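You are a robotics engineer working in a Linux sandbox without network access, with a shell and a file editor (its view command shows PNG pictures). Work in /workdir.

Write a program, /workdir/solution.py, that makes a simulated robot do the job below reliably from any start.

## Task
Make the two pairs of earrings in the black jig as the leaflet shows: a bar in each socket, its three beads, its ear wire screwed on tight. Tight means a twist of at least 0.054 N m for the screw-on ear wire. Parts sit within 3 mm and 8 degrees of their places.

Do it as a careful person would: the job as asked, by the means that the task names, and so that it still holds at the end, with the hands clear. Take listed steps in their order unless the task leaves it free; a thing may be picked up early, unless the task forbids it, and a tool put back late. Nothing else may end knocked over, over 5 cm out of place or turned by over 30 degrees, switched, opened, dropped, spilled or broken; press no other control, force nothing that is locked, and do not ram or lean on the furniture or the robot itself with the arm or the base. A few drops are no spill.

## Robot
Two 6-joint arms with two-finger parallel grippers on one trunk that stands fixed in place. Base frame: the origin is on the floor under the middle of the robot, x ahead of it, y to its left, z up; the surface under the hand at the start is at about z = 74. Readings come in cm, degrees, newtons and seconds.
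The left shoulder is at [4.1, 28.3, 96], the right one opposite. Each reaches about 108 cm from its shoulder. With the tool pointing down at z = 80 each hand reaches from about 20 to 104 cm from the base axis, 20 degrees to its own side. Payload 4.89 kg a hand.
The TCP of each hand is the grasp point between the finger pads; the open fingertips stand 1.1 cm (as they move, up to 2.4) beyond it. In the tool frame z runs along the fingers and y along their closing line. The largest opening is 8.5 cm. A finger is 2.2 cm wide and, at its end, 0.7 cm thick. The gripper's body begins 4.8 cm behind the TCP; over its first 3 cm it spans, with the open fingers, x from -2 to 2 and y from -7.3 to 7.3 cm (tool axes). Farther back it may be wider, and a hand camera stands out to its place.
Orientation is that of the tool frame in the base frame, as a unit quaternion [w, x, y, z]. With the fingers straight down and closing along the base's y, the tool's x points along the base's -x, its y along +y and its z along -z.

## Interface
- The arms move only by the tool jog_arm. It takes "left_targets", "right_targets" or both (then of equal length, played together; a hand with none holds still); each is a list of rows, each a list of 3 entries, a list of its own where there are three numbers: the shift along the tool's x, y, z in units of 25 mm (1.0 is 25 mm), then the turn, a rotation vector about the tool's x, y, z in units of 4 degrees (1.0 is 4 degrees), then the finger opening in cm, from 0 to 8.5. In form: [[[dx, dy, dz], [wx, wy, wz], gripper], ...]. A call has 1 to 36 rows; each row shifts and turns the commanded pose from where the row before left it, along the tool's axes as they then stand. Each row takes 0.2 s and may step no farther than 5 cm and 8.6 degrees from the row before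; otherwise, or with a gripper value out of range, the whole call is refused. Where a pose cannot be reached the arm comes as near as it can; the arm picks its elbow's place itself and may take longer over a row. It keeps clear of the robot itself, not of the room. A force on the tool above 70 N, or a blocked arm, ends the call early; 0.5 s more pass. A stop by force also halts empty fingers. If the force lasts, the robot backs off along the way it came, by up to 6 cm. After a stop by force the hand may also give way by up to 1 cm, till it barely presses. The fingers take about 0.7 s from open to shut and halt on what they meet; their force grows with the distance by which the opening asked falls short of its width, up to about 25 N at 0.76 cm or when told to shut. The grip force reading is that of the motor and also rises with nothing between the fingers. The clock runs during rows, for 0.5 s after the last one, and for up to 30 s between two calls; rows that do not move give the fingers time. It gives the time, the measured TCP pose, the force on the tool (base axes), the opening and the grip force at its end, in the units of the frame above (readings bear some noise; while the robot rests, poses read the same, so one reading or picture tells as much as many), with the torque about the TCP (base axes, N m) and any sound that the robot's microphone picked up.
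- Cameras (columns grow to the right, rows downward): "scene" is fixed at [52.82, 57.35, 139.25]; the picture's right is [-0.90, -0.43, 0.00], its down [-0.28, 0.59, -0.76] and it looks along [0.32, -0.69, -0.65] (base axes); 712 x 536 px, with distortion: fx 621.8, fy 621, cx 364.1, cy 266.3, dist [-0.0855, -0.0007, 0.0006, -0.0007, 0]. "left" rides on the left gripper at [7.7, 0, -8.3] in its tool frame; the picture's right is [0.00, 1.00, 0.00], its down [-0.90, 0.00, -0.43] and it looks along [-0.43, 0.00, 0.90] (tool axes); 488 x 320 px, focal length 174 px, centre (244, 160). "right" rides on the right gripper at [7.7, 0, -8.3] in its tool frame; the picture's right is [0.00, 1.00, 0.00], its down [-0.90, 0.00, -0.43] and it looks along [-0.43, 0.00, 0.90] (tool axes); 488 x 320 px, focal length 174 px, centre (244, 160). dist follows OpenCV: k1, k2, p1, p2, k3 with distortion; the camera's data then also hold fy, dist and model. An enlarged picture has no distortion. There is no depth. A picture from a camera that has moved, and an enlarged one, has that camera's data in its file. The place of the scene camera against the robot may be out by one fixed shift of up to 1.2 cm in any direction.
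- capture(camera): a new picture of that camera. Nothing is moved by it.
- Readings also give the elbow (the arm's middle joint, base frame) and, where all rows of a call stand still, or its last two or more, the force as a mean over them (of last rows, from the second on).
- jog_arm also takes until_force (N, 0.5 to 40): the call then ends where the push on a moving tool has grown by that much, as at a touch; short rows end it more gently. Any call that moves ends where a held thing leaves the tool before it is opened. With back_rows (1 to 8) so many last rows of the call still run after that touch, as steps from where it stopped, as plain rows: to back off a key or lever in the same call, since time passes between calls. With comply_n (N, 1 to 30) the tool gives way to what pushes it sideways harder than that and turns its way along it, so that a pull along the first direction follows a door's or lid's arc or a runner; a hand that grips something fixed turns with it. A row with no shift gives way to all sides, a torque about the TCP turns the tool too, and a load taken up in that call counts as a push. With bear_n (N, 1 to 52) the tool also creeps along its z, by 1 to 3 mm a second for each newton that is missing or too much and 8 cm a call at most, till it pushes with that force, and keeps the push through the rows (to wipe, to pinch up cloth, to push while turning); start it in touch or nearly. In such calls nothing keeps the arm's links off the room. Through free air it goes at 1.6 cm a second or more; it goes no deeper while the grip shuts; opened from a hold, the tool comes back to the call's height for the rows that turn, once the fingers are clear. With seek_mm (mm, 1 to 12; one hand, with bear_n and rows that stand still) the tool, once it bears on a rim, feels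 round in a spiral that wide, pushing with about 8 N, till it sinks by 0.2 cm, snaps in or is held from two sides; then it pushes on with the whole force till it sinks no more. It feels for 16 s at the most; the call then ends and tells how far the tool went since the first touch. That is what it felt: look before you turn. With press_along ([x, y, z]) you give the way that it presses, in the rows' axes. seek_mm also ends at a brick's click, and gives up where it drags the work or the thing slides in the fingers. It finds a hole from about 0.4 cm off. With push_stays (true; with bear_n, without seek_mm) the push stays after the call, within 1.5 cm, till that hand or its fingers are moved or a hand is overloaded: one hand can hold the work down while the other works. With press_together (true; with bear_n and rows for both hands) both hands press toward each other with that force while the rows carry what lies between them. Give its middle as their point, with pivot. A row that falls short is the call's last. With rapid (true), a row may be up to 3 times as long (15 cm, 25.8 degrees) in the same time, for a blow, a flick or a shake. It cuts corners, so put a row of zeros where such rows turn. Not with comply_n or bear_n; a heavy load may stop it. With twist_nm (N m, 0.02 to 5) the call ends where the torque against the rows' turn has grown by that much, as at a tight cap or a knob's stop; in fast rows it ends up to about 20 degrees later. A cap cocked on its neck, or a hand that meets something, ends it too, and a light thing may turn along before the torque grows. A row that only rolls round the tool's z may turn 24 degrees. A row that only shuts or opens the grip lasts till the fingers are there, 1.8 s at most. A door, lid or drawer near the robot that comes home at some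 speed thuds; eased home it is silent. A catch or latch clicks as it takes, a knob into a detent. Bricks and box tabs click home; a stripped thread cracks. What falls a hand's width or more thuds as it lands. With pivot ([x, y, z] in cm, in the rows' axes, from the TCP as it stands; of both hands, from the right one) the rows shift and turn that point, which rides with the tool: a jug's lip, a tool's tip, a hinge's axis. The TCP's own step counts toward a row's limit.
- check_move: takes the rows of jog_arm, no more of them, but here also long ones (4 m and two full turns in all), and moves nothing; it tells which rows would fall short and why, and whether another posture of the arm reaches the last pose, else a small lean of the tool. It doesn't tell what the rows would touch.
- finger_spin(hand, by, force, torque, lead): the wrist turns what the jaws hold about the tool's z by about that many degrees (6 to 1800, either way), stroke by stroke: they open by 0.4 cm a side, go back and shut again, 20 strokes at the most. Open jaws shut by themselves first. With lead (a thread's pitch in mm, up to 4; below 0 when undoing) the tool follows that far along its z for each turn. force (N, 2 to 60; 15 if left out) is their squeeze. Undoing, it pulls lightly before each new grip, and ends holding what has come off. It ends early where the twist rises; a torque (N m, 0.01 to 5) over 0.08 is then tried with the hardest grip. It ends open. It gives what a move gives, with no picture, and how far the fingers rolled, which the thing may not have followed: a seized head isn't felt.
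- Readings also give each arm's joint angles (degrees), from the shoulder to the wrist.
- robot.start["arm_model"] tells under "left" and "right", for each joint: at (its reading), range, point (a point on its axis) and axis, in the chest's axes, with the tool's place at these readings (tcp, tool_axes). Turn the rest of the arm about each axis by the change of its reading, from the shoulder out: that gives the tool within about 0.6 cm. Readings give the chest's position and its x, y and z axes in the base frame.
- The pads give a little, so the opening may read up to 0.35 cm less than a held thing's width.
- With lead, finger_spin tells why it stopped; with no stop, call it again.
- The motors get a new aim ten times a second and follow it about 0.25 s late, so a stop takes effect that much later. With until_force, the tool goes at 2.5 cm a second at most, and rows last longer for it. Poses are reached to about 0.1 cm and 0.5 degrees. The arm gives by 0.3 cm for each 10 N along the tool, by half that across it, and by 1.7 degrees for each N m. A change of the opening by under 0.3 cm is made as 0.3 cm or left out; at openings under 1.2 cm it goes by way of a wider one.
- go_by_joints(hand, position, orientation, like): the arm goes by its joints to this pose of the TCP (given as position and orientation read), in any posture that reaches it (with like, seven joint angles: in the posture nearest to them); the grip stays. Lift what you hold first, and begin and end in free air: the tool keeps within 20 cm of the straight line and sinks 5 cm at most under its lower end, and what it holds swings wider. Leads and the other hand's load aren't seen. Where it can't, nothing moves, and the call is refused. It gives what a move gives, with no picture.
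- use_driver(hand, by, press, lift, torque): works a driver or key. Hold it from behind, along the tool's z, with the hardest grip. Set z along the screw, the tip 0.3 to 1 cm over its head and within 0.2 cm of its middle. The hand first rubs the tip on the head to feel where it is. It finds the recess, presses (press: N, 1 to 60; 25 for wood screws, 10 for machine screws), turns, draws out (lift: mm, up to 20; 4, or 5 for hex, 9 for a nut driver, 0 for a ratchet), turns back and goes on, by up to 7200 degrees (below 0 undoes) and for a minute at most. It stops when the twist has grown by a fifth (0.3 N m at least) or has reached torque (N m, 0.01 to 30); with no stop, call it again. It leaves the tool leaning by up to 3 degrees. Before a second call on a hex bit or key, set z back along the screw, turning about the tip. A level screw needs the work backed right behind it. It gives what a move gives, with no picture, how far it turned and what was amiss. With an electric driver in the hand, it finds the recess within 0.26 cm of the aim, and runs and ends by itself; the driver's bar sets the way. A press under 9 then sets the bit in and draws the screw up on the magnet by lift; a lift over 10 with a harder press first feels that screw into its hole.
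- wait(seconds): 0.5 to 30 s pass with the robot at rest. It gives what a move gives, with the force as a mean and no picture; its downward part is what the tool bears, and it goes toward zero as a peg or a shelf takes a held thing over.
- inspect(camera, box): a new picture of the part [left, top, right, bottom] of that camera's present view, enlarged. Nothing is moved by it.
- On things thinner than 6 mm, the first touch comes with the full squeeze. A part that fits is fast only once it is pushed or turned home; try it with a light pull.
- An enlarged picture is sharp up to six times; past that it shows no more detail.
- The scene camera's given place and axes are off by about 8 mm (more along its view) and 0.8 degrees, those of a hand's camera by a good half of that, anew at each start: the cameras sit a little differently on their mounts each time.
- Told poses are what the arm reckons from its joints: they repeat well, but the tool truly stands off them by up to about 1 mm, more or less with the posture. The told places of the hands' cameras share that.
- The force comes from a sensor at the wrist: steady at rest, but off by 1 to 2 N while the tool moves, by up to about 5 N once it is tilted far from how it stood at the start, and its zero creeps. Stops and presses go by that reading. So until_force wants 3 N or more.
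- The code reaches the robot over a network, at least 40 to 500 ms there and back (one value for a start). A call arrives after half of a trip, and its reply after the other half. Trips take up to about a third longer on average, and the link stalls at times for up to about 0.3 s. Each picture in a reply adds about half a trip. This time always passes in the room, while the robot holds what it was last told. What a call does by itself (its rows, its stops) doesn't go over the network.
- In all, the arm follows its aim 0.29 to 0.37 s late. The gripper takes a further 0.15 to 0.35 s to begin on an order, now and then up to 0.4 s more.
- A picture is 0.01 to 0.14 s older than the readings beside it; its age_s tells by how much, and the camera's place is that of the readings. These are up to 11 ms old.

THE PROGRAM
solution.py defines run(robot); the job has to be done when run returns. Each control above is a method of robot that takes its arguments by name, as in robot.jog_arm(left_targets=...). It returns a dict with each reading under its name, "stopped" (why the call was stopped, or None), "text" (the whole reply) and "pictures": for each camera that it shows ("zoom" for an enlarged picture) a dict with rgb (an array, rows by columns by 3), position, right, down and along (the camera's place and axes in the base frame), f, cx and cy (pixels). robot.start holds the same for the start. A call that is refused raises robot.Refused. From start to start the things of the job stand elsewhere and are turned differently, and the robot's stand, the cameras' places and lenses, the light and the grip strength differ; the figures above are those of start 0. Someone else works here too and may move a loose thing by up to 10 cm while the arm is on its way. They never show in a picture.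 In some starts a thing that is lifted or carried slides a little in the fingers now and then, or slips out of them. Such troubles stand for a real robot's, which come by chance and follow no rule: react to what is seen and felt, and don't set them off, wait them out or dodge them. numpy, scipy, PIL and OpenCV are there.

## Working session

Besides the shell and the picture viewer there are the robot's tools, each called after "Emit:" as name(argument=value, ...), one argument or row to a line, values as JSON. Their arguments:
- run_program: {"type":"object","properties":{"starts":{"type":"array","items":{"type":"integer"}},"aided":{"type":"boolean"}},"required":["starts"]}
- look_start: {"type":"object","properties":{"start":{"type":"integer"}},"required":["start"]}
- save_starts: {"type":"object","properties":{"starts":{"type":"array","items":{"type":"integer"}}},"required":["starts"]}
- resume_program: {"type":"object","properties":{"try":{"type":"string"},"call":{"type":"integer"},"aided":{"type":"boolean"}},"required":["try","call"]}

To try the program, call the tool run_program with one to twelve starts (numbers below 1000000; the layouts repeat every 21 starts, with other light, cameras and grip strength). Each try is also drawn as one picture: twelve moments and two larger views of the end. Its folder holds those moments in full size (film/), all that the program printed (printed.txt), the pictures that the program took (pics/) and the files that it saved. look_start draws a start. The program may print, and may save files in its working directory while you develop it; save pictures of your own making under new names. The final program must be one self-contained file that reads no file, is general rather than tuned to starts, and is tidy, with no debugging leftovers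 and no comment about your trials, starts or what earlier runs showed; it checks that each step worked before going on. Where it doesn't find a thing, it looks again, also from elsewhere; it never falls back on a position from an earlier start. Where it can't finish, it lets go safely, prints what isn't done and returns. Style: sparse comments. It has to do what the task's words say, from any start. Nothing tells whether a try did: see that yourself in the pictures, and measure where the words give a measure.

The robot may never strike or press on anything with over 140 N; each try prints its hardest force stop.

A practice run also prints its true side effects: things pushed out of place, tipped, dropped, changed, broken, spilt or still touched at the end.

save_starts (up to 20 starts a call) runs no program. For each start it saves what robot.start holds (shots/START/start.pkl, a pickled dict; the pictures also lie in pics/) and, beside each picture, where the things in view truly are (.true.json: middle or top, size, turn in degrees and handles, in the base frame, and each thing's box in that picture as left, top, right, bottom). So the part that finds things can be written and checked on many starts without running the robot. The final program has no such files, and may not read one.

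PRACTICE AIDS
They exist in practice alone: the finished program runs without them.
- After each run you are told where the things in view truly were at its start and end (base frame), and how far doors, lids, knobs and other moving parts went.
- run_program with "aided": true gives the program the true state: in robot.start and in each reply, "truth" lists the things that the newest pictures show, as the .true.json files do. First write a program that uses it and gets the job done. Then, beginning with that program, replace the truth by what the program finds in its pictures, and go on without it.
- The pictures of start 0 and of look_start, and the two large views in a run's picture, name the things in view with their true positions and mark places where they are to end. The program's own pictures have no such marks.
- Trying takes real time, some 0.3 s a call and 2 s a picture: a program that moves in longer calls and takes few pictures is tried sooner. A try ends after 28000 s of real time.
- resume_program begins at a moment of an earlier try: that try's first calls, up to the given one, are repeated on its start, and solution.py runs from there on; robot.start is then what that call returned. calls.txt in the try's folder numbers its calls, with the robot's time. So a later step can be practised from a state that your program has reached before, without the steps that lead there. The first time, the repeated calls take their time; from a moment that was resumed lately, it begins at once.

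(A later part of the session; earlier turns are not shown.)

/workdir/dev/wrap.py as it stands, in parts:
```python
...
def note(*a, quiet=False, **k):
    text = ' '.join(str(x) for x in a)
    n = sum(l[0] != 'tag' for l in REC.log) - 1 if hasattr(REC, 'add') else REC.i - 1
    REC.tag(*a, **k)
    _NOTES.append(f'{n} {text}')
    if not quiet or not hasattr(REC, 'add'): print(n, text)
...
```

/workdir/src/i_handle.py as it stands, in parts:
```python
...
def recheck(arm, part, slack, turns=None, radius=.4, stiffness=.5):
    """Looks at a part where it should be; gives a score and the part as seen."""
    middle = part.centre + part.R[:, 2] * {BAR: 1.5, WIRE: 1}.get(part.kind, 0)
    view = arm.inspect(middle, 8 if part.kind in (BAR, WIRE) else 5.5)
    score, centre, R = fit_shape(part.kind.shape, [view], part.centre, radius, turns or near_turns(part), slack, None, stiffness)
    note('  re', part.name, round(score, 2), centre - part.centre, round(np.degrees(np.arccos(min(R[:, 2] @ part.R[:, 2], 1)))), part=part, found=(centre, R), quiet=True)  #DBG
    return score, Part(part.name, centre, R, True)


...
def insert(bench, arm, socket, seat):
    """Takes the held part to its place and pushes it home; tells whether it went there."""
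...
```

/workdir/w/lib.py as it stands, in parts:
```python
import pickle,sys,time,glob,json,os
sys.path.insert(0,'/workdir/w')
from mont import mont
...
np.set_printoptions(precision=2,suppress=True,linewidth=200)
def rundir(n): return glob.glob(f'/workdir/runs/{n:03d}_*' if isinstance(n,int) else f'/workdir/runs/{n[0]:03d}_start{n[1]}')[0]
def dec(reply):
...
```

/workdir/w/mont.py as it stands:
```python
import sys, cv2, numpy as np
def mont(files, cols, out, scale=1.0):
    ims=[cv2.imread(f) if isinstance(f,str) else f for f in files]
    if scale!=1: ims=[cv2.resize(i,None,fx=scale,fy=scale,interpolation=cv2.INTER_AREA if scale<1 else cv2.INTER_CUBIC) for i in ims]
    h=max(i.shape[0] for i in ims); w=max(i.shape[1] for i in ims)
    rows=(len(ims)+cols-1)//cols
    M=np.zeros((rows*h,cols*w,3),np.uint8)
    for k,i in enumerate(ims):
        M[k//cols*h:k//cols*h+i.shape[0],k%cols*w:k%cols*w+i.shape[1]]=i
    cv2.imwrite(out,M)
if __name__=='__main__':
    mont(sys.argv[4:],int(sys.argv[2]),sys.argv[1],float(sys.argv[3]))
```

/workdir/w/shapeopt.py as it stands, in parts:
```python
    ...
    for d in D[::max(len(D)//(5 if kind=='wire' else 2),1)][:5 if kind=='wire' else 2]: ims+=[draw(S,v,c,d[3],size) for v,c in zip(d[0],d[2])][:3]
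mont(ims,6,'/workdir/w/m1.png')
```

```bash
cd /workdir; sed -i "s/, part=part, found=(centre, R), quiet=True/, part=(part.name, part.centre, part.R), found=(centre, R), quiet=True/" src/i_handle.py; sed -i 's/REC.tag(\*a, \*\*k)/REC.tag(*[x if isinstance(x, (str, int, float, np.ndarray)) else str(x) for x in a], **k)/' dev/wrap.py;  awk '$1>=95 && $1<330' runs/026_start4/notes.txt | grep -v " ex " | cut -c1-110 | sed -n '1,16p;33,48p;65,200p'; grep -n -E "^ *(30[0-9]|32[4-8])\b" runs/026_start4/calls.txt | cut -c1-150; ls runs/026_start4/pics | wc -l
```

```text
95 spot [-0.1 26. ] None wire
95 survey missing [] t 110.0
99 plan bar 0 left [ 5.47 18.11 -1.15] tilt 0 [0.   0.   4.78] 1.5 1.0 -15
101   re bar 0.86 [0.03 0.   0.  ] 1
104 grip bar left 0.2 [-0.07 -0.01 -0.03]
107   re bar 0.52 [ 0.01  0.05 -0.  ] 3
107 held 0.52 [0.   0.05 0.  ] -3.4
108   socket 0.58 [-0.02 -0.   -0.  ]
110 push (0, 0) True 0.02 [ 0.1   0.02 -0.76] [0.8 0.8 1.1]
113   re bar 0.79 [-0.02  0.01 -0.01] 2
117 plan bar 1 left [ 5.49 13.5  -1.15] tilt 0 [0.   0.   4.78] 1.5 1.0 -15
119   re bar 0.84 [ 0.01 -0.01  0.  ] 1
122 grip bar left 0.2 [ 0.   -0.    0.05]
125   re bar 0.53 [0.03 0.06 0.01] 4
125 held 0.53 [-0.02  0.06 -0.01] -3.5
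126   socket 0.57 [0.01 0.01 0.  ]
168 push (0, 0) True 0.01 [ 0.04  0.03 -0.77] [ 0.1 -0.3  0.5]
171   re bar 0.79 [0.   0.02 0.  ] 2
176 plan pink 0 left [-12.07  28.27  -1.68] tilt 0 [ 0.8  -0.    1.78] 2.8 1.6 -46
178   re pink 0.8 [ 0.03 -0.01 -0.  ] 0
181 grip pink left 1.5 [-0.    0.01  0.04]
184   re pink 0.63 [-0.02  0.06 -0.04] 1
184 held 0.63 [0.06 0.02 0.04] 0.2
185   re bar 0.58 [-0.03  0.   -0.  ] 1
187 push (0, 0) True -0.09 [ 0.04 -0.05 -4.88] [-0.   0.2  1.5]
190   re pink 0.72 [-0.01 -0.02  0.01] 1
194 plan pink 1 left [-15.    11.77  -0.88] tilt 0 [ 0.8  -0.    1.78] 2.8 1.3 -45
196   re pink 0.85 [ 0.    0.03 -0.  ] 0
199 grip pink left 1.5 [ 0.01  0.07 -0.02]
202   re pink 0.64 [0.05 0.01 0.02] 1
202 held 0.64 [-0.02  0.04 -0.02] 0.3
203   re bar 0.66 [0.01 0.01 0.  ] 1
242 push (0, 0) True -0.1 [ 0.04  0.04 -4.89] [-0.1 -0.   1. ]
245   re purple 0.65 [ 0.02 -0.02  0.  ] 1
245 plan rondelle 0 left [-3.23 18.91 -1.29] tilt 0 [0.   0.   2.18] 2.5 1.2 -15
248   re rondelle 0.85 [ 0.02 -0.02  0.  ] 3
251 grip rondelle left 1.22 [ 0.02  0.01 -0.03]
254   re rondelle 0.79 [0.08 0.08 0.04] 2
254 held 0.79 [-0.06  0.1  -0.04] 1.8
255   re pink 0.68 [-0.01  0.   -0.  ] 0
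257 push (0, 0) True -0.16 [-0.02  0.06 -3.35] [0.8 0.  2.1]
260   re rondelle 0.78 [-0.06  0.01 -0.04] 3
260 plan rondelle 1 left [-13.7    5.91  -1.23] tilt -6 [ 0.   -0.    2.18] 2.5 1.3 -11
262   re rondelle 0.65 [-0.01  0.01 -0.  ] 2
265 grip rondelle left 1.19 [0.09 0.04 0.04]
268   re rondelle 0.28 [0.2  0.06 0.22] 2
277 plan rondelle 1 left [-6.85  6.02 -1.13] tilt 0 [0.   0.   2.18] 2.5 1.2 -15
279   re rondelle 0.85 [0.05 0.01 0.  ] 3
282 grip rondelle left 1.29 [0.02 0.03 0.01]
285   re rondelle 0.82 [0.09 0.05 0.06] 4
285 held 0.82 [-0.07  0.07 -0.06] 2.9
286   re pink 0.67 [-0.04  0.05 -0.01] 0
289 push (0, 0) True -0.01 [ 0.04 -0.06 -3.2 ] [0.3 0.  1.8]
292   re rondelle 0.7 [-0.02 -0.07 -0.  ] 3
292 plan rondelle 2 right [ -7.29 -10.89  -1.29] tilt 0 [0.   0.   2.18] 2.5 1.2 15
295   re rondelle 0.9 [-0.   -0.01 -0.  ] 2
298 grip rondelle right 1.29 [ 0.04 -0.04 -0.03]
301   re rondelle 0.47 [ 0.04 -0.03  0.02] 2
301 held 0.47 [-0.03 -0.04 -0.02] 0.5
302   re purple 0.68 [-0.01 -0.03 -0.  ] 0
304 push (0, 0) True 2.56 [ 0.04 -0.02 -0.63] [ 0.2 -0.1 -0.7]
309 push (1, 0) True 1.75 [-0.01  0.05 -1.44] [ 0.3 -0.4  1. ]
312 push (-1, 0) True 2.35 [-0.02  0.08 -0.84] [-0.   0.1  0.9]
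315 push (0, 1) True 2.23 [ 0.03 -0.01 -0.96] [-0.2  0.4 -0.3]
318 push (0, -1) True 2.06 [ 0.01 -0.   -1.13] [-0.1  0.3  0.4]
321 push (2, 0) True 1.73 [-0.03 -0.01 -1.46] [0.3 0.1 0.8]
324 push (-2, 0) False -0.43 [ 0.05  0.01 -3.62] [ 0.1  0.4 -0.2]
327   re rondelle 0.4 [-0.4  -0.08 -0.23] 1
327 TROUBLE rondelle 2 the rondelle did not stay in its place None 2.45
300:300 406.1 s jog_arm
301:301 406.2 s inspect
302:302 406.3 s inspect
303:303 407.5 s jog_arm
304:304 409.3 s jog_arm
305:305 410.3 s jog_arm
306:306 411.4 s jog_arm
307:307 412.3 s jog_arm
308:308 413.3 s jog_arm
309:309 415.9 s jog_arm
324:324 439.8 s jog_arm
325:325 441.1 s jog_arm
326:326 442.7 s jog_arm
327:327 442.7 s inspect
328:328 444.1 s jog_arm
380
```

```bash
cd /workdir; ls runs/026_start4/pics | grep -v json | tail -n +100 | head -40 | tr '\n' ' '; cat > w/pc.py <<'E'
import sys,glob,cv2; sys.path.insert(0,'/workdir/w')
from mont import mont
# pictures by call number: pc.py rundir cols scale calls...
d=glob.glob('/workdir/runs/'+sys.argv[1]+'*')[0]
calls=[int(l.split()[0]) for l in open(d+'/calls.txt') if l.split() and l.split()[-1] in('inspect','capture')]
files=sorted(f for f in glob.glob(d+'/pics/*.png') if '/000_' not in f)
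m=dict(zip(calls,files)); ims=[]
for c in map(int,sys.argv[4:]):
    c=min(m,key=lambda k:abs(k-c)); im=cv2.imread(m[c]); cv2.putText(im,str(c),(4,22),0,.8,(0,0,255),2); ims.append(im)
mont(ims,int(sys.argv[2]),'/workdir/w/m1.png',float(sys.argv[3]))
E
python3 w/pc.py 026 4 .9 254 262 268 279 285 295 301 327
```

```text
297_zoom.png 300_zoom.png 306_zoom.png 314_zoom.png 316_zoom.png 318_zoom.png 324_zoom.png 325_zoom.png 332_zoom.png 335_zoom.png 341_zoom.png 342_zoom.png 369_zoom.png 371_zoom.png 373_zoom.png 376_zoom.png 378_zoom.png 382_zoom.png 385_zoom.png 388_zoom.png 390_zoom.png 393_zoom.png 395_zoom.png 399_zoom.png 402_zoom.png 405_zoom.png 412_zoom.png 413_zoom.png 419_zoom.png 421_zoom.png 423_zoom.png 426_zoom.png 428_zoom.png 431_zoom.png 433_zoom.png 435_zoom.png 439_zoom.png 442_zoom.png 445_zoom.png 447_zoom.png 
```

View /workdir/w/m1.png

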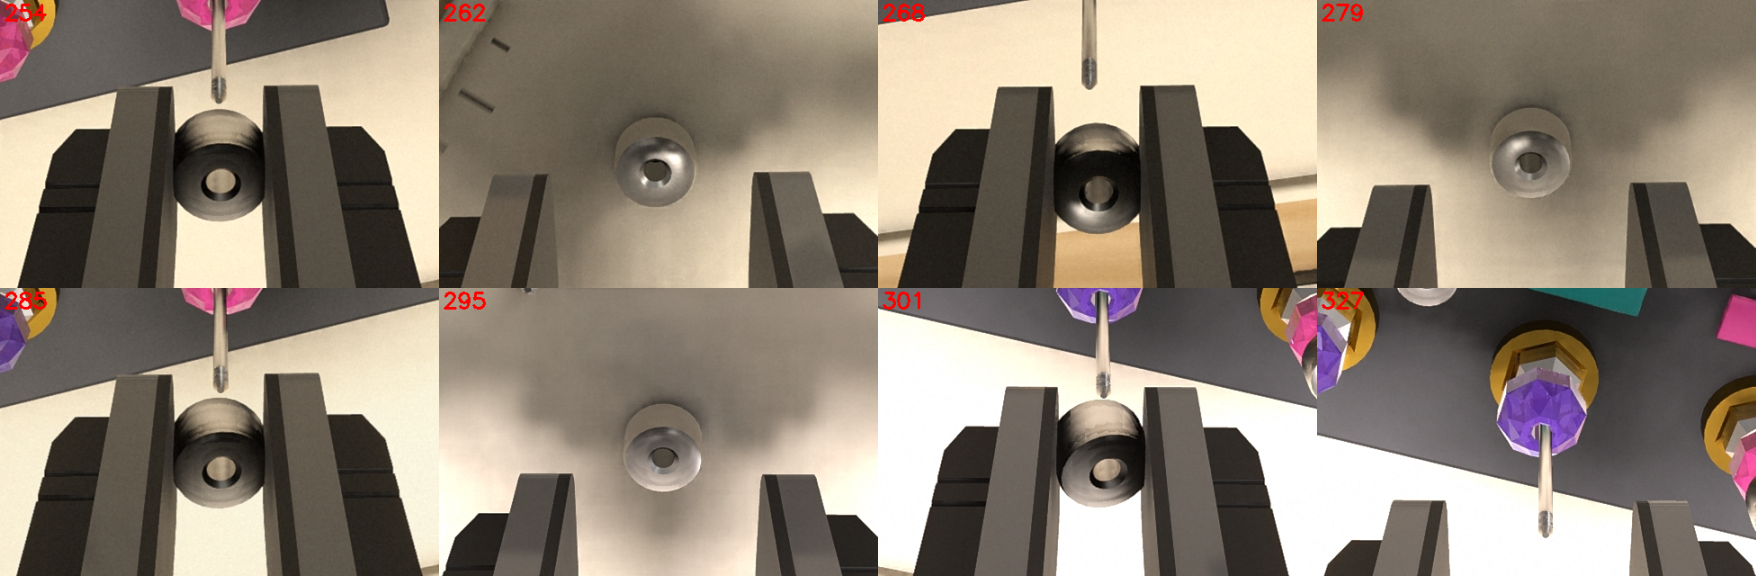

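```bash
cd /workdir && ls -la . src dev w runs | head -120 && cat build.py && wc -l src/*
```

```text
.:
total 100
drwxr-xr-x  9 agent agent  4096 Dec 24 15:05 .
drwxr-xr-x 22 root  root   4096 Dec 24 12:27 ..
-rw-r--r--  1 agent agent   283 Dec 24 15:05 build.py
drwxr-xr-x  2 agent agent  4096 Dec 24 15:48 dev
drwxr-xr-x  2 agent agent  4096 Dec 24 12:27 pics
drwxr-xr-x 28 agent agent  4096 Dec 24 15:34 runs
drwxr-xr-x 23 agent agent  4096 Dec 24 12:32 shots
-rw-r--r--  1 agent agent 59933 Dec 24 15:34 solution.py
drwxr-xr-x  2 agent agent  4096 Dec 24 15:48 src
drwxr-xr-x  3 agent agent  4096 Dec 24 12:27 start0
drwxr-xr-x  2 agent agent  4096 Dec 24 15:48 w

dev:
total 32
drwxr-xr-x 2 agent agent 4096 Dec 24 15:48 .
drwxr-xr-x 9 agent agent 4096 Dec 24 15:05 ..
-rw-r--r-- 1 agent agent 2295 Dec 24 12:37 base0.py
-rw-r--r-- 1 agent agent 1582 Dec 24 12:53 base1.py
-rw-r--r-- 1 agent agent 3263 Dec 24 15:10 collect1.py
-rw-r--r-- 1 agent agent 1996 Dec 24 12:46 kin.py
-rw-r--r-- 1 agent agent 2041 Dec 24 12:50 vis0.py
-rw-r--r-- 1 agent agent 1592 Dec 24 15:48 wrap.py

runs:
total 112
drwxr-xr-x 28 agent agent 4096 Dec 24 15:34 .
drwxr-xr-x  9 agent agent 4096 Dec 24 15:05 ..
drwxr-xr-x  4 agent agent 4096 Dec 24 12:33 003_start4
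drwxr-xr-x  4 agent agent 4096 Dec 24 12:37 004_start4
drwxr-xr-x  4 agent agent 4096 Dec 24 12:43 005_start4
drwxr-xr-x  4 agent agent 4096 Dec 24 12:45 006_start4
drwxr-xr-x  4 agent agent 4096 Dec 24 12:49 007_start4
drwxr-xr-x  4 agent agent 4096 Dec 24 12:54 008_start4
drwxr-xr-x  4 agent agent 4096 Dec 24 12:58 009_start4
drwxr-xr-x  4 agent agent 4096 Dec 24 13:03 010_start4
drwxr-xr-x  4 agent agent 4096 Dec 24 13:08 011_start4
drwxr-xr-x  4 agent agent 4096 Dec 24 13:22 012_start4
drwxr-xr-x  4 agent agent 4096 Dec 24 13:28 013_start4
drwxr-xr-x  4 agent agent 4096 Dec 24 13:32 014_start4
drwxr-xr-x  4 agent agent 4096 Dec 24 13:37 015_start4
drwxr-xr-x  4 agent agent 4096 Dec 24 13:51 016_start4
drwxr-xr-x  4 agent agent 4096 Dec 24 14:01 017_start4
drwxr-xr-x  4 agent agent 4096 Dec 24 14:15 018_start4
drwxr-xr-x  4 agent agent 4096 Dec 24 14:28 019_start4
drwxr-xr-x  4 agent agent 4096 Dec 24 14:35 020_start4
drwxr-xr-x  4 agent agent 4096 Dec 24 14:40 021_start4
drwxr-xr-x  4 agent agent 4096 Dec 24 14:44 022_start4
drwxr-xr-x  4 agent agent 4096 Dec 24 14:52 023_start4
drwxr-xr-x  4 agent agent 4096 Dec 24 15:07 024_start7
drwxr-xr-x  4 agent agent 4096 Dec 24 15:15 025_start11
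drwxr-xr-x  4 agent agent 4096 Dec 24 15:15 025_start12
drwxr-xr-x  4 agent agent 4096 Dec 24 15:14 025_start13
drwxr-xr-x  4 agent agent 4096 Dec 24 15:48 026_start4

src:
total 96
drwxr-xr-x 2 agent agent 4096 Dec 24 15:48 .
drwxr-xr-x 9 agent agent 4096 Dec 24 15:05 ..
-rw-r--r-- 1 agent agent 5748 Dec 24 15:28 a_base.py
-rw-r--r-- 1 agent agent 7190 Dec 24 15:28 b_arm.py
-rw-r--r-- 1 agent agent 4474 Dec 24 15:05 c_jig.py
-rw-r--r-- 1 agent agent 5213 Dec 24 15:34 d_shapes.py
-rw-r--r-- 1 agent agent 5984 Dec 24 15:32 e_fit.py
-rw-r--r-- 1 agent agent 4574 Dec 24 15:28 f_bench.py
-rw-r--r-- 1 agent agent 5149 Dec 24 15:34 g_find.py
-rw-r--r-- 1 agent agent 6245 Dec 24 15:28 h_plan.py
-rw-r--r-- 1 agent agent 8216 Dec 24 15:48 i_handle.py
-rw-r--r-- 1 agent agent 4707 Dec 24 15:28 j_screw.py
-rw-r--r-- 1 agent agent  942 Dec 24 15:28 k_run.py

w:
total 3796
drwxr-xr-x 2 agent agent    4096 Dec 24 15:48 .
drwxr-xr-x 9 agent agent    4096 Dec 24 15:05 ..
-rw-r--r-- 1 agent agent    1414 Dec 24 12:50 cal.py
-rw-r--r-- 1 agent agent    1745 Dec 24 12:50 cal2.py
-rw-r--r-- 1 agent agent     485 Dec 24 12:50 cal4.pkl
-rw-r--r-- 1 agent agent    1626 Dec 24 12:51 geo.py
-rw-r--r-- 1 agent agent     826 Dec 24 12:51 geo2.py
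-rw-r--r-- 1 agent agent    1189 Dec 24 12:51 geo3.py
-rw-r--r-- 1 agent agent    1304 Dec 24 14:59 geo4.py
-rw-r--r-- 1 agent agent    2214 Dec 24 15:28 lib.py
-rw-r--r-- 1 agent agent 1293479 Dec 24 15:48 m1.png
-rw-r--r-- 1 agent agent 2521903 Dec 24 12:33 m2.png
-rw-r--r-- 1 agent agent     635 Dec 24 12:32 mont.py
-rw-r--r-- 1 agent agent     618 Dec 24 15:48 pc.py
-rw-r--r-- 1 agent agent    1256 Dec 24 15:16 replay.py
-rw-r--r-- 1 agent agent    2293 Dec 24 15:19 shapeopt.py
-rw-r--r-- 1 agent agent     422 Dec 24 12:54 show.py
-rw-r--r-- 1 agent agent     732 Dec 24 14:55 stat.py
-rw-r--r-- 1 agent agent     451 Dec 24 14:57 t_jig.py
import sys,glob
src=''.join(open(f).read() for f in sorted(glob.glob('/workdir/src/*.py')))
for extra in sys.argv[1:]:
    src+=open(f'/workdir/dev/{extra}.py').read()
open('/workdir/solution.py','w').write(src)
compile(src,'solution.py','exec')
print(len(src.splitlines()),'lines')
  159 src/a_base.py
  142 src/b_arm.py
   84 src/c_jig.py
  112 src/d_shapes.py
  104 src/e_fit.py
   90 src/f_bench.py
  109 src/g_find.py
  126 src/h_plan.py
  176 src/i_handle.py
  111 src/j_screw.py
   25 src/k_run.py
 1238 total
```

```bash
cd /workdir && cat src/a_base.py src/b_arm.py src/c_jig.py
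```

```text
"""Makes two pairs of bead earrings in their jig. Lengths are in cm, angles in degrees."""
from dataclasses import dataclass
from itertools import product

import cv2
import numpy as np
from scipy.ndimage import maximum_filter, median_filter
from scipy.optimize import least_squares
from scipy.spatial import ConvexHull
from scipy.spatial.transform import Rotation

UP = np.array([0., 0., 1.])
CAMERA = np.array([7.7, 0., -8.3])
FINGERTIP = 2.38
LEAST_BEND = 10
TABLE_HEIGHT = 74.

# All work is done in the jig's frame: origin amid the sockets, level with their rings, stripes at -x, pink at +y.
TABLE, TRAY, RIM = -2.48, -1.68, -1.1
TRAY_FRONT, TRAY_BACK, TRAY_SIDE = -17.3, 11.1, 26.8
SOCKETS = (6.6, 2.2, -2.2, -6.6)
HOLDERS = [(5.5, y) for y in (18.1, 13.5, -13.5, -18.1)]
PEGS = [(x, side * y) for x in (.5, -4.5, -9.5) for y in (13.5, 18.1, 22.7) for side in (1, -1) if x > -9 or y < 20]
BAR_TIP = 5.12
TIGHT = .08  # N m, with a margin over the .054 that is asked

# The leaflet's steps: what goes to each socket, and the height of its centre there.
STEPS = ((('bar',) * 4, .07), (('pink', 'pink', 'purple', 'purple'), 1.42), (('rondelle',) * 4, 2.62),
         (('pink', 'pink', 'teal', 'teal'), 3.82), (('wire',) * 4, 5.24))


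class Trouble(Exception):
    """Something went wrong that another try may mend."""


def turn(vector):
    return Rotation.from_rotvec(np.asarray(vector, float), degrees=True).as_matrix()


def heading(yaw):
    a = np.radians(yaw)
    return np.stack([np.cos(a), np.sin(a), 0 * a], -1)


def bearing(vector):
    return np.degrees(np.arctan2(vector[1], vector[0]))


def wrap(angle, period=360):
    return (angle + period / 2) % period - period / 2


def norm(vector):
    return np.linalg.norm(vector, axis=-1)


def unit(vector):
    return vector / np.maximum(norm(vector), 1e-9)[..., None]


def apart(a, b):
    return norm((np.asarray(a) - b)[..., :2])


class Pose:
    """A hand's pose: the TCP, its yaw, and the horizontal way that the fingers lean (length: degrees)."""

    def __init__(self, p, yaw, lean=(0, 0, 0)):
        self.p, self.yaw, self.lean = np.array(p, float), float(yaw), np.array(lean, float)
        self.R = turn(np.cross(self.lean, UP)) @ turn([0, 0, yaw]) @ np.diag([-1., 1., -1.])

    @classmethod
    def holding(cls, point, in_tool, yaw, lean=(0, 0, 0)):
        pose = cls(point, yaw, lean)
        pose.p -= pose.R @ in_tool
        return pose

    def moved(self, by):
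        return Pose(self.p + by, self.yaw, self.lean)

    def at_height(self, z):
        return self.moved(UP * (z - self.p[2]))

    def toward(self, other, s):
        return Pose(self.p + s * (other.p - self.p), self.yaw + s * (other.yaw - self.yaw),
                    self.lean + s * (other.lean - self.lean))


class Frame:
    def __init__(self, origin=(0, 0, 0), yaw=0):
        self.origin, self.yaw, self.R = np.array(origin, float), yaw, turn([0, 0, yaw])

    def place(self, points):
        return np.asarray(points, float) @ self.R.T + self.origin

    def local(self, points):
        return (np.asarray(points, float) - self.origin) @ self.R


class View:
    """A picture with its camera; fix corrects the camera's mount (a turn and a shift in its own axes)."""

    def __init__(self, picture, frame=Frame(), fix=np.zeros(6)):
        self.rgb = np.asarray(picture['rgb'])
        self.f, self.centre = picture['f'], np.array([picture['cx'], picture['cy']]) - .5
        u, _, vt = np.linalg.svd(np.array([picture[k] for k in ('right', 'down', 'along')], float).T)
        self.told = frame.local(picture['position']), frame.R.T @ u @ vt
        self.image = cv2.GaussianBlur(self.rgb.astype(np.float32), (0, 0), .9)
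        self.clear = np.ones(self.rgb.shape[:2], np.uint8)
        self.correct(fix)

    def correct(self, fix):
        p, R = self.told
        self.p, self.R = p + R @ fix[3:], R @ turn(fix[:3])
        return self

    def pixel(self, points):
        d = (points - self.p) @ self.R
        return d[..., :2] / np.maximum(d[..., 2:], .01) * self.f + self.centre

    def on_level(self, pixels, z):
        d = (np.asarray(pixels) - self.centre) / self.f
        d = np.concatenate([d, np.ones_like(d[..., :1])], -1) @ self.R.T
        return self.p + d * (z - self.p[2]) / d[..., 2:]

    def shows(self, pixels, border=3):
        return ((pixels > border) & (pixels < np.array(self.rgb.shape[1::-1]) - 1 - border)).all(-1)

    def scale(self, point):
        return self.f / ((point - self.p) @ self.R[:, 2])

    def across(self, point):
        """Two directions at right angles to the line of sight."""
        ray = unit(point - self.p)
        right = unit(np.cross(self.R[:, 1], ray))
        return np.array([right, np.cross(ray, right)])

    def hide(self, points, margin):
        outline = cv2.convexHull(self.pixel(points).clip(-3000, 3000).astype(np.int32))
        cv2.fillConvexPoly(self.clear, outline, 0)
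        cv2.polylines(self.clear, [outline], True, 0, 2 * margin + 1)


def sample(image, pixels):
    flat = np.clip(pixels, -9, 9999).astype(np.float32).reshape(-1, 2)
    padded = np.resize(flat, (-(-len(flat) // 512), 512, 2))
    found = cv2.remap(image, padded, None, cv2.INTER_LINEAR, borderMode=cv2.BORDER_REPLICATE)
    return found.reshape(-1, *image.shape[2:])[:len(flat)].reshape(*pixels.shape[:-1], *image.shape[2:])


def blur(image, sigma):
    return cv2.GaussianBlur(image.astype(np.float32), (0, 0), sigma)


def tints(image):
    """How pink, purple and teal each pixel is."""
    r, g, b = np.moveaxis(image / (image.max(-1, keepdims=True) + 25), -1, 0)
    return dict(pink=np.minimum(r - g, 2 * (b - g) + .15), purple=np.minimum(b - g, 2 * (b - r) + .1),
                teal=np.minimum(g - r, 2 * (b - r)))


def hand_boxes(opening):
    """The hand as boxes (low corner, high corner) in the half of the tool frame with y above 0."""
    g = opening / 2
    return np.array([[(-1.1, g, -1.4), (1.1, g + .7, FINGERTIP)], [(-1.1, g, -1.4), (1.1, g + 1.3, 1.5)],
                     [(-1.4, g, -2), (1.4, g + 2.1, -.9)], [(-2, 0, -4), (2, g + 3.2, -1.8)],
                     [(-2, 0, -5.5), (2, g / 2 + 5, -4)], [(-3.8, 0, -8), (3.8, 6.9, -5.5)],
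                     [(-4.6, 0, -22), (4.6, 4.6, -8)], [(4, 0, -12), (9.5, 2.5, -7.6)]])


def corners(box):
    return np.array(list(product(*box.T)))


class Arm:
    """One arm, with its poses and pictures in the jig's frame as this arm sees it."""

    def __init__(self, robot, name, jig):
        self.robot, self.name = robot, name
        model, chest = robot.start['arm_model'][name], np.array(robot.start['chest position'])
        joints, across = np.array(model['point']) + chest, unit(np.array(model['axis'][1]))
        tcp, along = np.array(model['tcp']) + chest, np.array(model['tool_axes'][2])
        self.hand_length = (tcp - joints[5]) @ along
        wrist = tcp - self.hand_length * along
        self.upper, self.fore, self.link = (norm(np.cross(d, across)) for d in (
            joints[3] - joints[1], joints[4] - joints[3], wrist - joints[4]))
        self.offset = (wrist - joints[0]) @ across
        self.base = jig.local(joints[0])
        self.home = Pose(jig.local(joints[0] * [1, .95, 1] + [42, 0, 8]), -jig.yaw)
        self.jig, self.fix, self.load = jig, np.zeros(6), None
        self.read(robot.start)
        self.grip = min(self.opening, 8.5)

    def read(self, reply):
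        self.reply = reply
        w, x, y, z = reply[self.name + '_orientation']
        self.p = self.jig.local(reply[self.name + '_position'])
        self.R = self.jig.R.T @ Rotation.from_quat([x, y, z, w]).as_matrix()
        self.opening = reply[self.name + '_opening']
        self.force = np.array(reply[self.name + '_wrist_force']) @ self.jig.R
        self.twist = reply[self.name + '_moment'][2]
        along = self.R[:, 2]
        lean = unit(along * [1, 1, 0]) * np.degrees(np.arctan2(norm(along[:2]), -along[2]))
        self.pose = self.solve(Pose(self.p, bearing(-turn(np.cross(UP, lean)) @ self.R[:, 0]), lean))[0]

    def adopt(self, found):
        self.jig = Frame(self.jig.place(found.origin), self.jig.yaw + found.yaw)
        self.base = found.local(self.base)
        self.read(self.reply)

    def solve(self, pose):
        """The pose with its yaw wound into the last joint's range, that joint, the elbow's bend and the arm's line."""
        wrist = pose.p - self.hand_length * pose.R[:, 2]
        swing = bearing(wrist - self.base) - np.degrees(np.arcsin(self.offset / max(apart(wrist, self.base), 20)))
        swing = wrap(swing + self.jig.yaw) - self.jig.yaw
        out, across = heading(swing), heading(swing + 90)
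        link = unit(np.cross(pose.R[:, 2], across))
        roll = np.degrees(np.arctan2(-link @ pose.R[:, 1], -link @ pose.R[:, 0]))
        knuckle = wrist - self.link * link
        r, h = (knuckle - self.base) @ out, knuckle[2] - self.base[2]
        bend = np.arccos(np.clip((r * r + h * h - self.upper ** 2 - self.fore ** 2) / (2 * self.upper * self.fore), -1, 1))
        lift = np.arctan2(h, r) + np.arctan2(self.fore * np.sin(bend), self.upper + self.fore * np.cos(bend))
        elbow = self.base + self.upper * (np.cos(lift) * out + np.sin(lift) * UP)
        line = np.vstack([wrist, knuckle, np.linspace(knuckle - self.offset * across, elbow, 4)])
        return Pose(pose.p, swing + roll + wrap(pose.yaw - swing - roll), pose.lean), roll, np.degrees(bend), line

    def reaches(self, pose, least_bend=14):
        _, roll, bend, _ = self.solve(pose)
        return least_bend < bend < 148 and abs(roll) < 172

    def outward(self, point):
        return unit((point - self.base) * [1, 1, 0])

    def within_reach(self, pose):
        """A pose in free air, drawn toward the shoulder as far as it takes to reach it."""
        for step in np.arange(0, 15, .5):
            drawn = pose.moved(-step * self.outward(pose.p))
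            if self.reaches(drawn, 10):
                return drawn
        return pose

    def jog(self, rows, **options):
        """Plays rows of (shift, turn, opening); tells whether they ran without a stop."""
        rows = [[[float(x) / 2.5 for x in d], [float(x) / 4 for x in w], float(g)] for d, w, g in rows]
        for first in range(0, len(rows), 36):
            self.read(self.robot.jog_arm(**{self.name + '_targets': rows[first:first + 36]}, **options))
            if self.reply['stopped']:
                return False
        return True

    def still(self, count=1):
        return [((0, 0, 0), (0, 0, 0), self.grip)] * count

    def go(self, *poses, settle=0, brisk=False):
        rows, start, p, R = [], self.pose, self.p, self.R
        pace, turning = (6, 15) if brisk else (3.6, 7.6)
        for goal in poses:
            angle = np.hypot(goal.yaw - start.yaw, norm(goal.lean - start.lean))
            count = int(max(norm(goal.p - start.p) / pace, angle / turning)) + 1
            for k in range(count):
                pose = start.toward(goal, (k + 1) / count)
                rows.append((R.T @ (pose.p - p), Rotation.from_matrix(R.T @ pose.R).as_rotvec(True), self.grip))
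                p, R = pose.p, pose.R
            rows += self.still(settle if goal is poses[-1] else 1)
            start = goal
        if not self.jog(rows, rapid=brisk):
            raise Trouble('the hand was stopped on its way')

    def shift(self, by, step=2., **options):
        count = int(norm(by) / step) + 1
        return self.jog([(self.R.T @ by / count, (0, 0, 0), self.grip)] * count, **options)

    def trim(self, point):
        """The arm moves in whole millimetres; this takes the nearest one."""
        for _ in range(2):
            error = self.jig.R @ (point - self.p)
            if abs(error[:2]).max() < .065 and abs(error[2]) < .09:
                break
            self.shift(np.round(error, 1) @ self.jig.R)

    def feel(self, by, force=4, step=.15):
        """Moves till a touch; tells whether there was one."""
        return not self.shift(np.asarray(by, float), step, until_force=force)

        self.grip = opening
        self.jog(self.still())

    def inspect(self, point, span):
        """An enlarged picture, span wide at the point."""
        x, y, z = self.R.T @ (point - self.p) - CAMERA
        depth = max(.903 * z - .43 * x, 1)
        width = int(np.clip(174.5 * span / depth, 82, 480))
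        size = np.array([width, round(width * 320 / 488)])
        middle = np.array([244, 160]) + 174.5 / depth * np.array([y, -.903 * x - .43 * z])
        corner = np.clip(np.round(middle - size / 2), 0, [488, 320] - size)
        reply = self.robot.inspect(camera=self.name, box=[int(v) for v in (*corner, *(corner + size))])
        view = View(reply['pictures']['zoom'], self.jig, self.fix)
        for box, side in product(hand_boxes(self.opening)[:3], (1, -1)):
            view.hide(corners(box) * [1, side, 1] @ self.R.T + self.p, 2)
        return view


def search_jig(view):
    """Looks for a pink and a teal stripe on a dark bar; gives a score and the jig."""
    cell, z = .25, TABLE_HEIGHT + 2.1
    x, y = np.meshgrid(np.arange(35, 125, cell), np.arange(-60, 60, cell), indexing='ij')
    grid = np.stack([x, y, 0 * x + z], -1)
    pixels = view.pixel(grid)
    seen = view.shows(pixels)
    image = sample(view.image, pixels)
    tint = tints(image)
    pink, teal = (blur(np.clip(tint[k], 0, .25) * seen, .8) for k in ('pink', 'teal'))
    light = blur(np.log(image.mean(-1) + 20), 1.5)

    def at(field, yaw, *spots):
        shifts = Frame(yaw=yaw).place([(*s, 0) for s in spots]) / cell
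        return np.array([cv2.warpAffine(field, np.float32([[1, 0, -dy], [0, 1, -dx]]), field.shape[::-1])
                         for dx, dy, _ in shifts])

    best = (0, None)
    for yaw in range(-180, 180, 5):
        stripes = [at(f, yaw, *[(-2.05, s * t) for t in (1.4, 3.4, 5.4, 7.4)]).mean(0)
                   - at(f, yaw, (-4.2, s * 4.4), (0, s * 4.4), (-2.05, -s * 4.4)).max(0) for f, s in ((pink, 1), (teal, -1))]
        dark = (at(light, yaw, (5.5, 6), (5.5, -6), (-6, 6), (-6, -6)).mean(0)
                - at(light, yaw, (1.7, 0), (1.7, 4.4), (1.7, -4.4), (1.7, 8), (1.7, -8)).mean(0))
        score = np.sqrt(np.maximum(stripes[0], 0) * np.maximum(stripes[1], 0)) * np.clip(dark * 2 + .2, 0, 1)
        i = np.unravel_index(score.argmax(), score.shape)
        if score[i] > best[0]:
            best = (score[i], Frame(grid[i] + .36 * UP, yaw))
    return best


def jig_edges():
    """Points on the rims of the rings and stripes, their tangents, and the colour that falls off outward."""
    a = np.arange(0, 360, 10.)
    edges = [(1.054 * heading(a) + [0, y, 0], heading(a + 90), (1, 0, 0)) for y in SOCKETS]
    for y0, y1, colour in ((.8, 8, (1, 0, 0)), (-8, -.8, (0, 1, 0))):
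        corners = np.array([[-2.49, y0, -.36], [-1.6, y0, -.36], [-1.6, y1, -.36], [-2.49, y1, -.36]])
        for a, b, count in zip(corners, np.roll(corners, -1, 0), (4, 16, 4, 16)):
            edges.append((np.linspace(a, b, count + 2)[1:-1], np.tile(unit(b - a), (count, 1)), colour))
    return (np.vstack([e[0] for e in edges]), np.vstack([e[1] for e in edges]),
            np.vstack([np.tile(e[2], (len(e[0]), 1)) for e in edges]).astype(np.float32))


def snap(profiles, offsets, reach):
    """The place and height of each profile's best peak near its middle."""
    k = np.clip(np.argmax(profiles * np.exp(-.5 * (offsets / reach) ** 2), 1), 1, len(offsets) - 2)
    a, b, c = (profiles[np.arange(len(k)), k + d] for d in (-1, 0, 1))
    return offsets[k] + np.clip(.5 * (a - c) / np.minimum(a - 2 * b + c, -1e-6), -1, 1) * (offsets[1] - offsets[0]), b


def fit_jig(views, fix, free_mount):
    """Fits the jig, and the camera's mount too if free; gives both and the share of edges that agree."""
    points, tangents, colours = jig_edges()
    x = np.r_[np.zeros(4), fix]
    slack = np.r_[.1, .1, 1 if free_mount else 30, .01, np.full(6, 1 if free_mount else 1e3)]
    prior = x.copy()
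    for stage, reach in enumerate((4, 4, 3, 2, 2)):
        now, found = Frame(x[:3], x[3]), []
        for view in views:
            u = view.correct(x[4:]).pixel(now.place(points))
            n = unit(view.pixel(now.place(points + .01 * tangents)) - u)[:, ::-1] * [-1, 1]
            m = np.flatnonzero(view.shows(u, 6))
            u, n = u[m], n[m]

            def fall(at):
                return ((sample(view.image, at - .5 * n) - sample(view.image, at + .5 * n)) * colours[m]).sum(-1)

            if stage == 0:
                shifts = np.mgrid[-36:37:1.5, -36:37:1.5].reshape(2, -1).T
                u = u + shifts[np.sqrt(np.maximum(fall(u + shifts[:, None]), 0)).sum(1).argmax()]
            offsets = np.arange(-reach - .5, reach + .6, .5)
            d, height = snap(fall(u + offsets[:, None, None] * n).T, offsets, reach)
            good = height > 2.5
            found.append((m[good], (u + d[:, None] * n)[good], n[good], len(m)))

        def misfit(x):
            placed = Frame(x[:3], x[3]).place(points)
            return np.concatenate([((view.correct(x[4:]).pixel(placed[m]) - u) * n).sum(1)
                                   for view, (m, u, n, _) in zip(views, found)] + [(x - prior) * slack])

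        x = least_squares(misfit, x, loss='soft_l1', f_scale=.5).x
    agree = (abs(misfit(x)[:-10]) < 1).sum() / max(sum(f[3] for f in found), 50)
    return Frame(x[:3], x[3]), x[4:], agree
```

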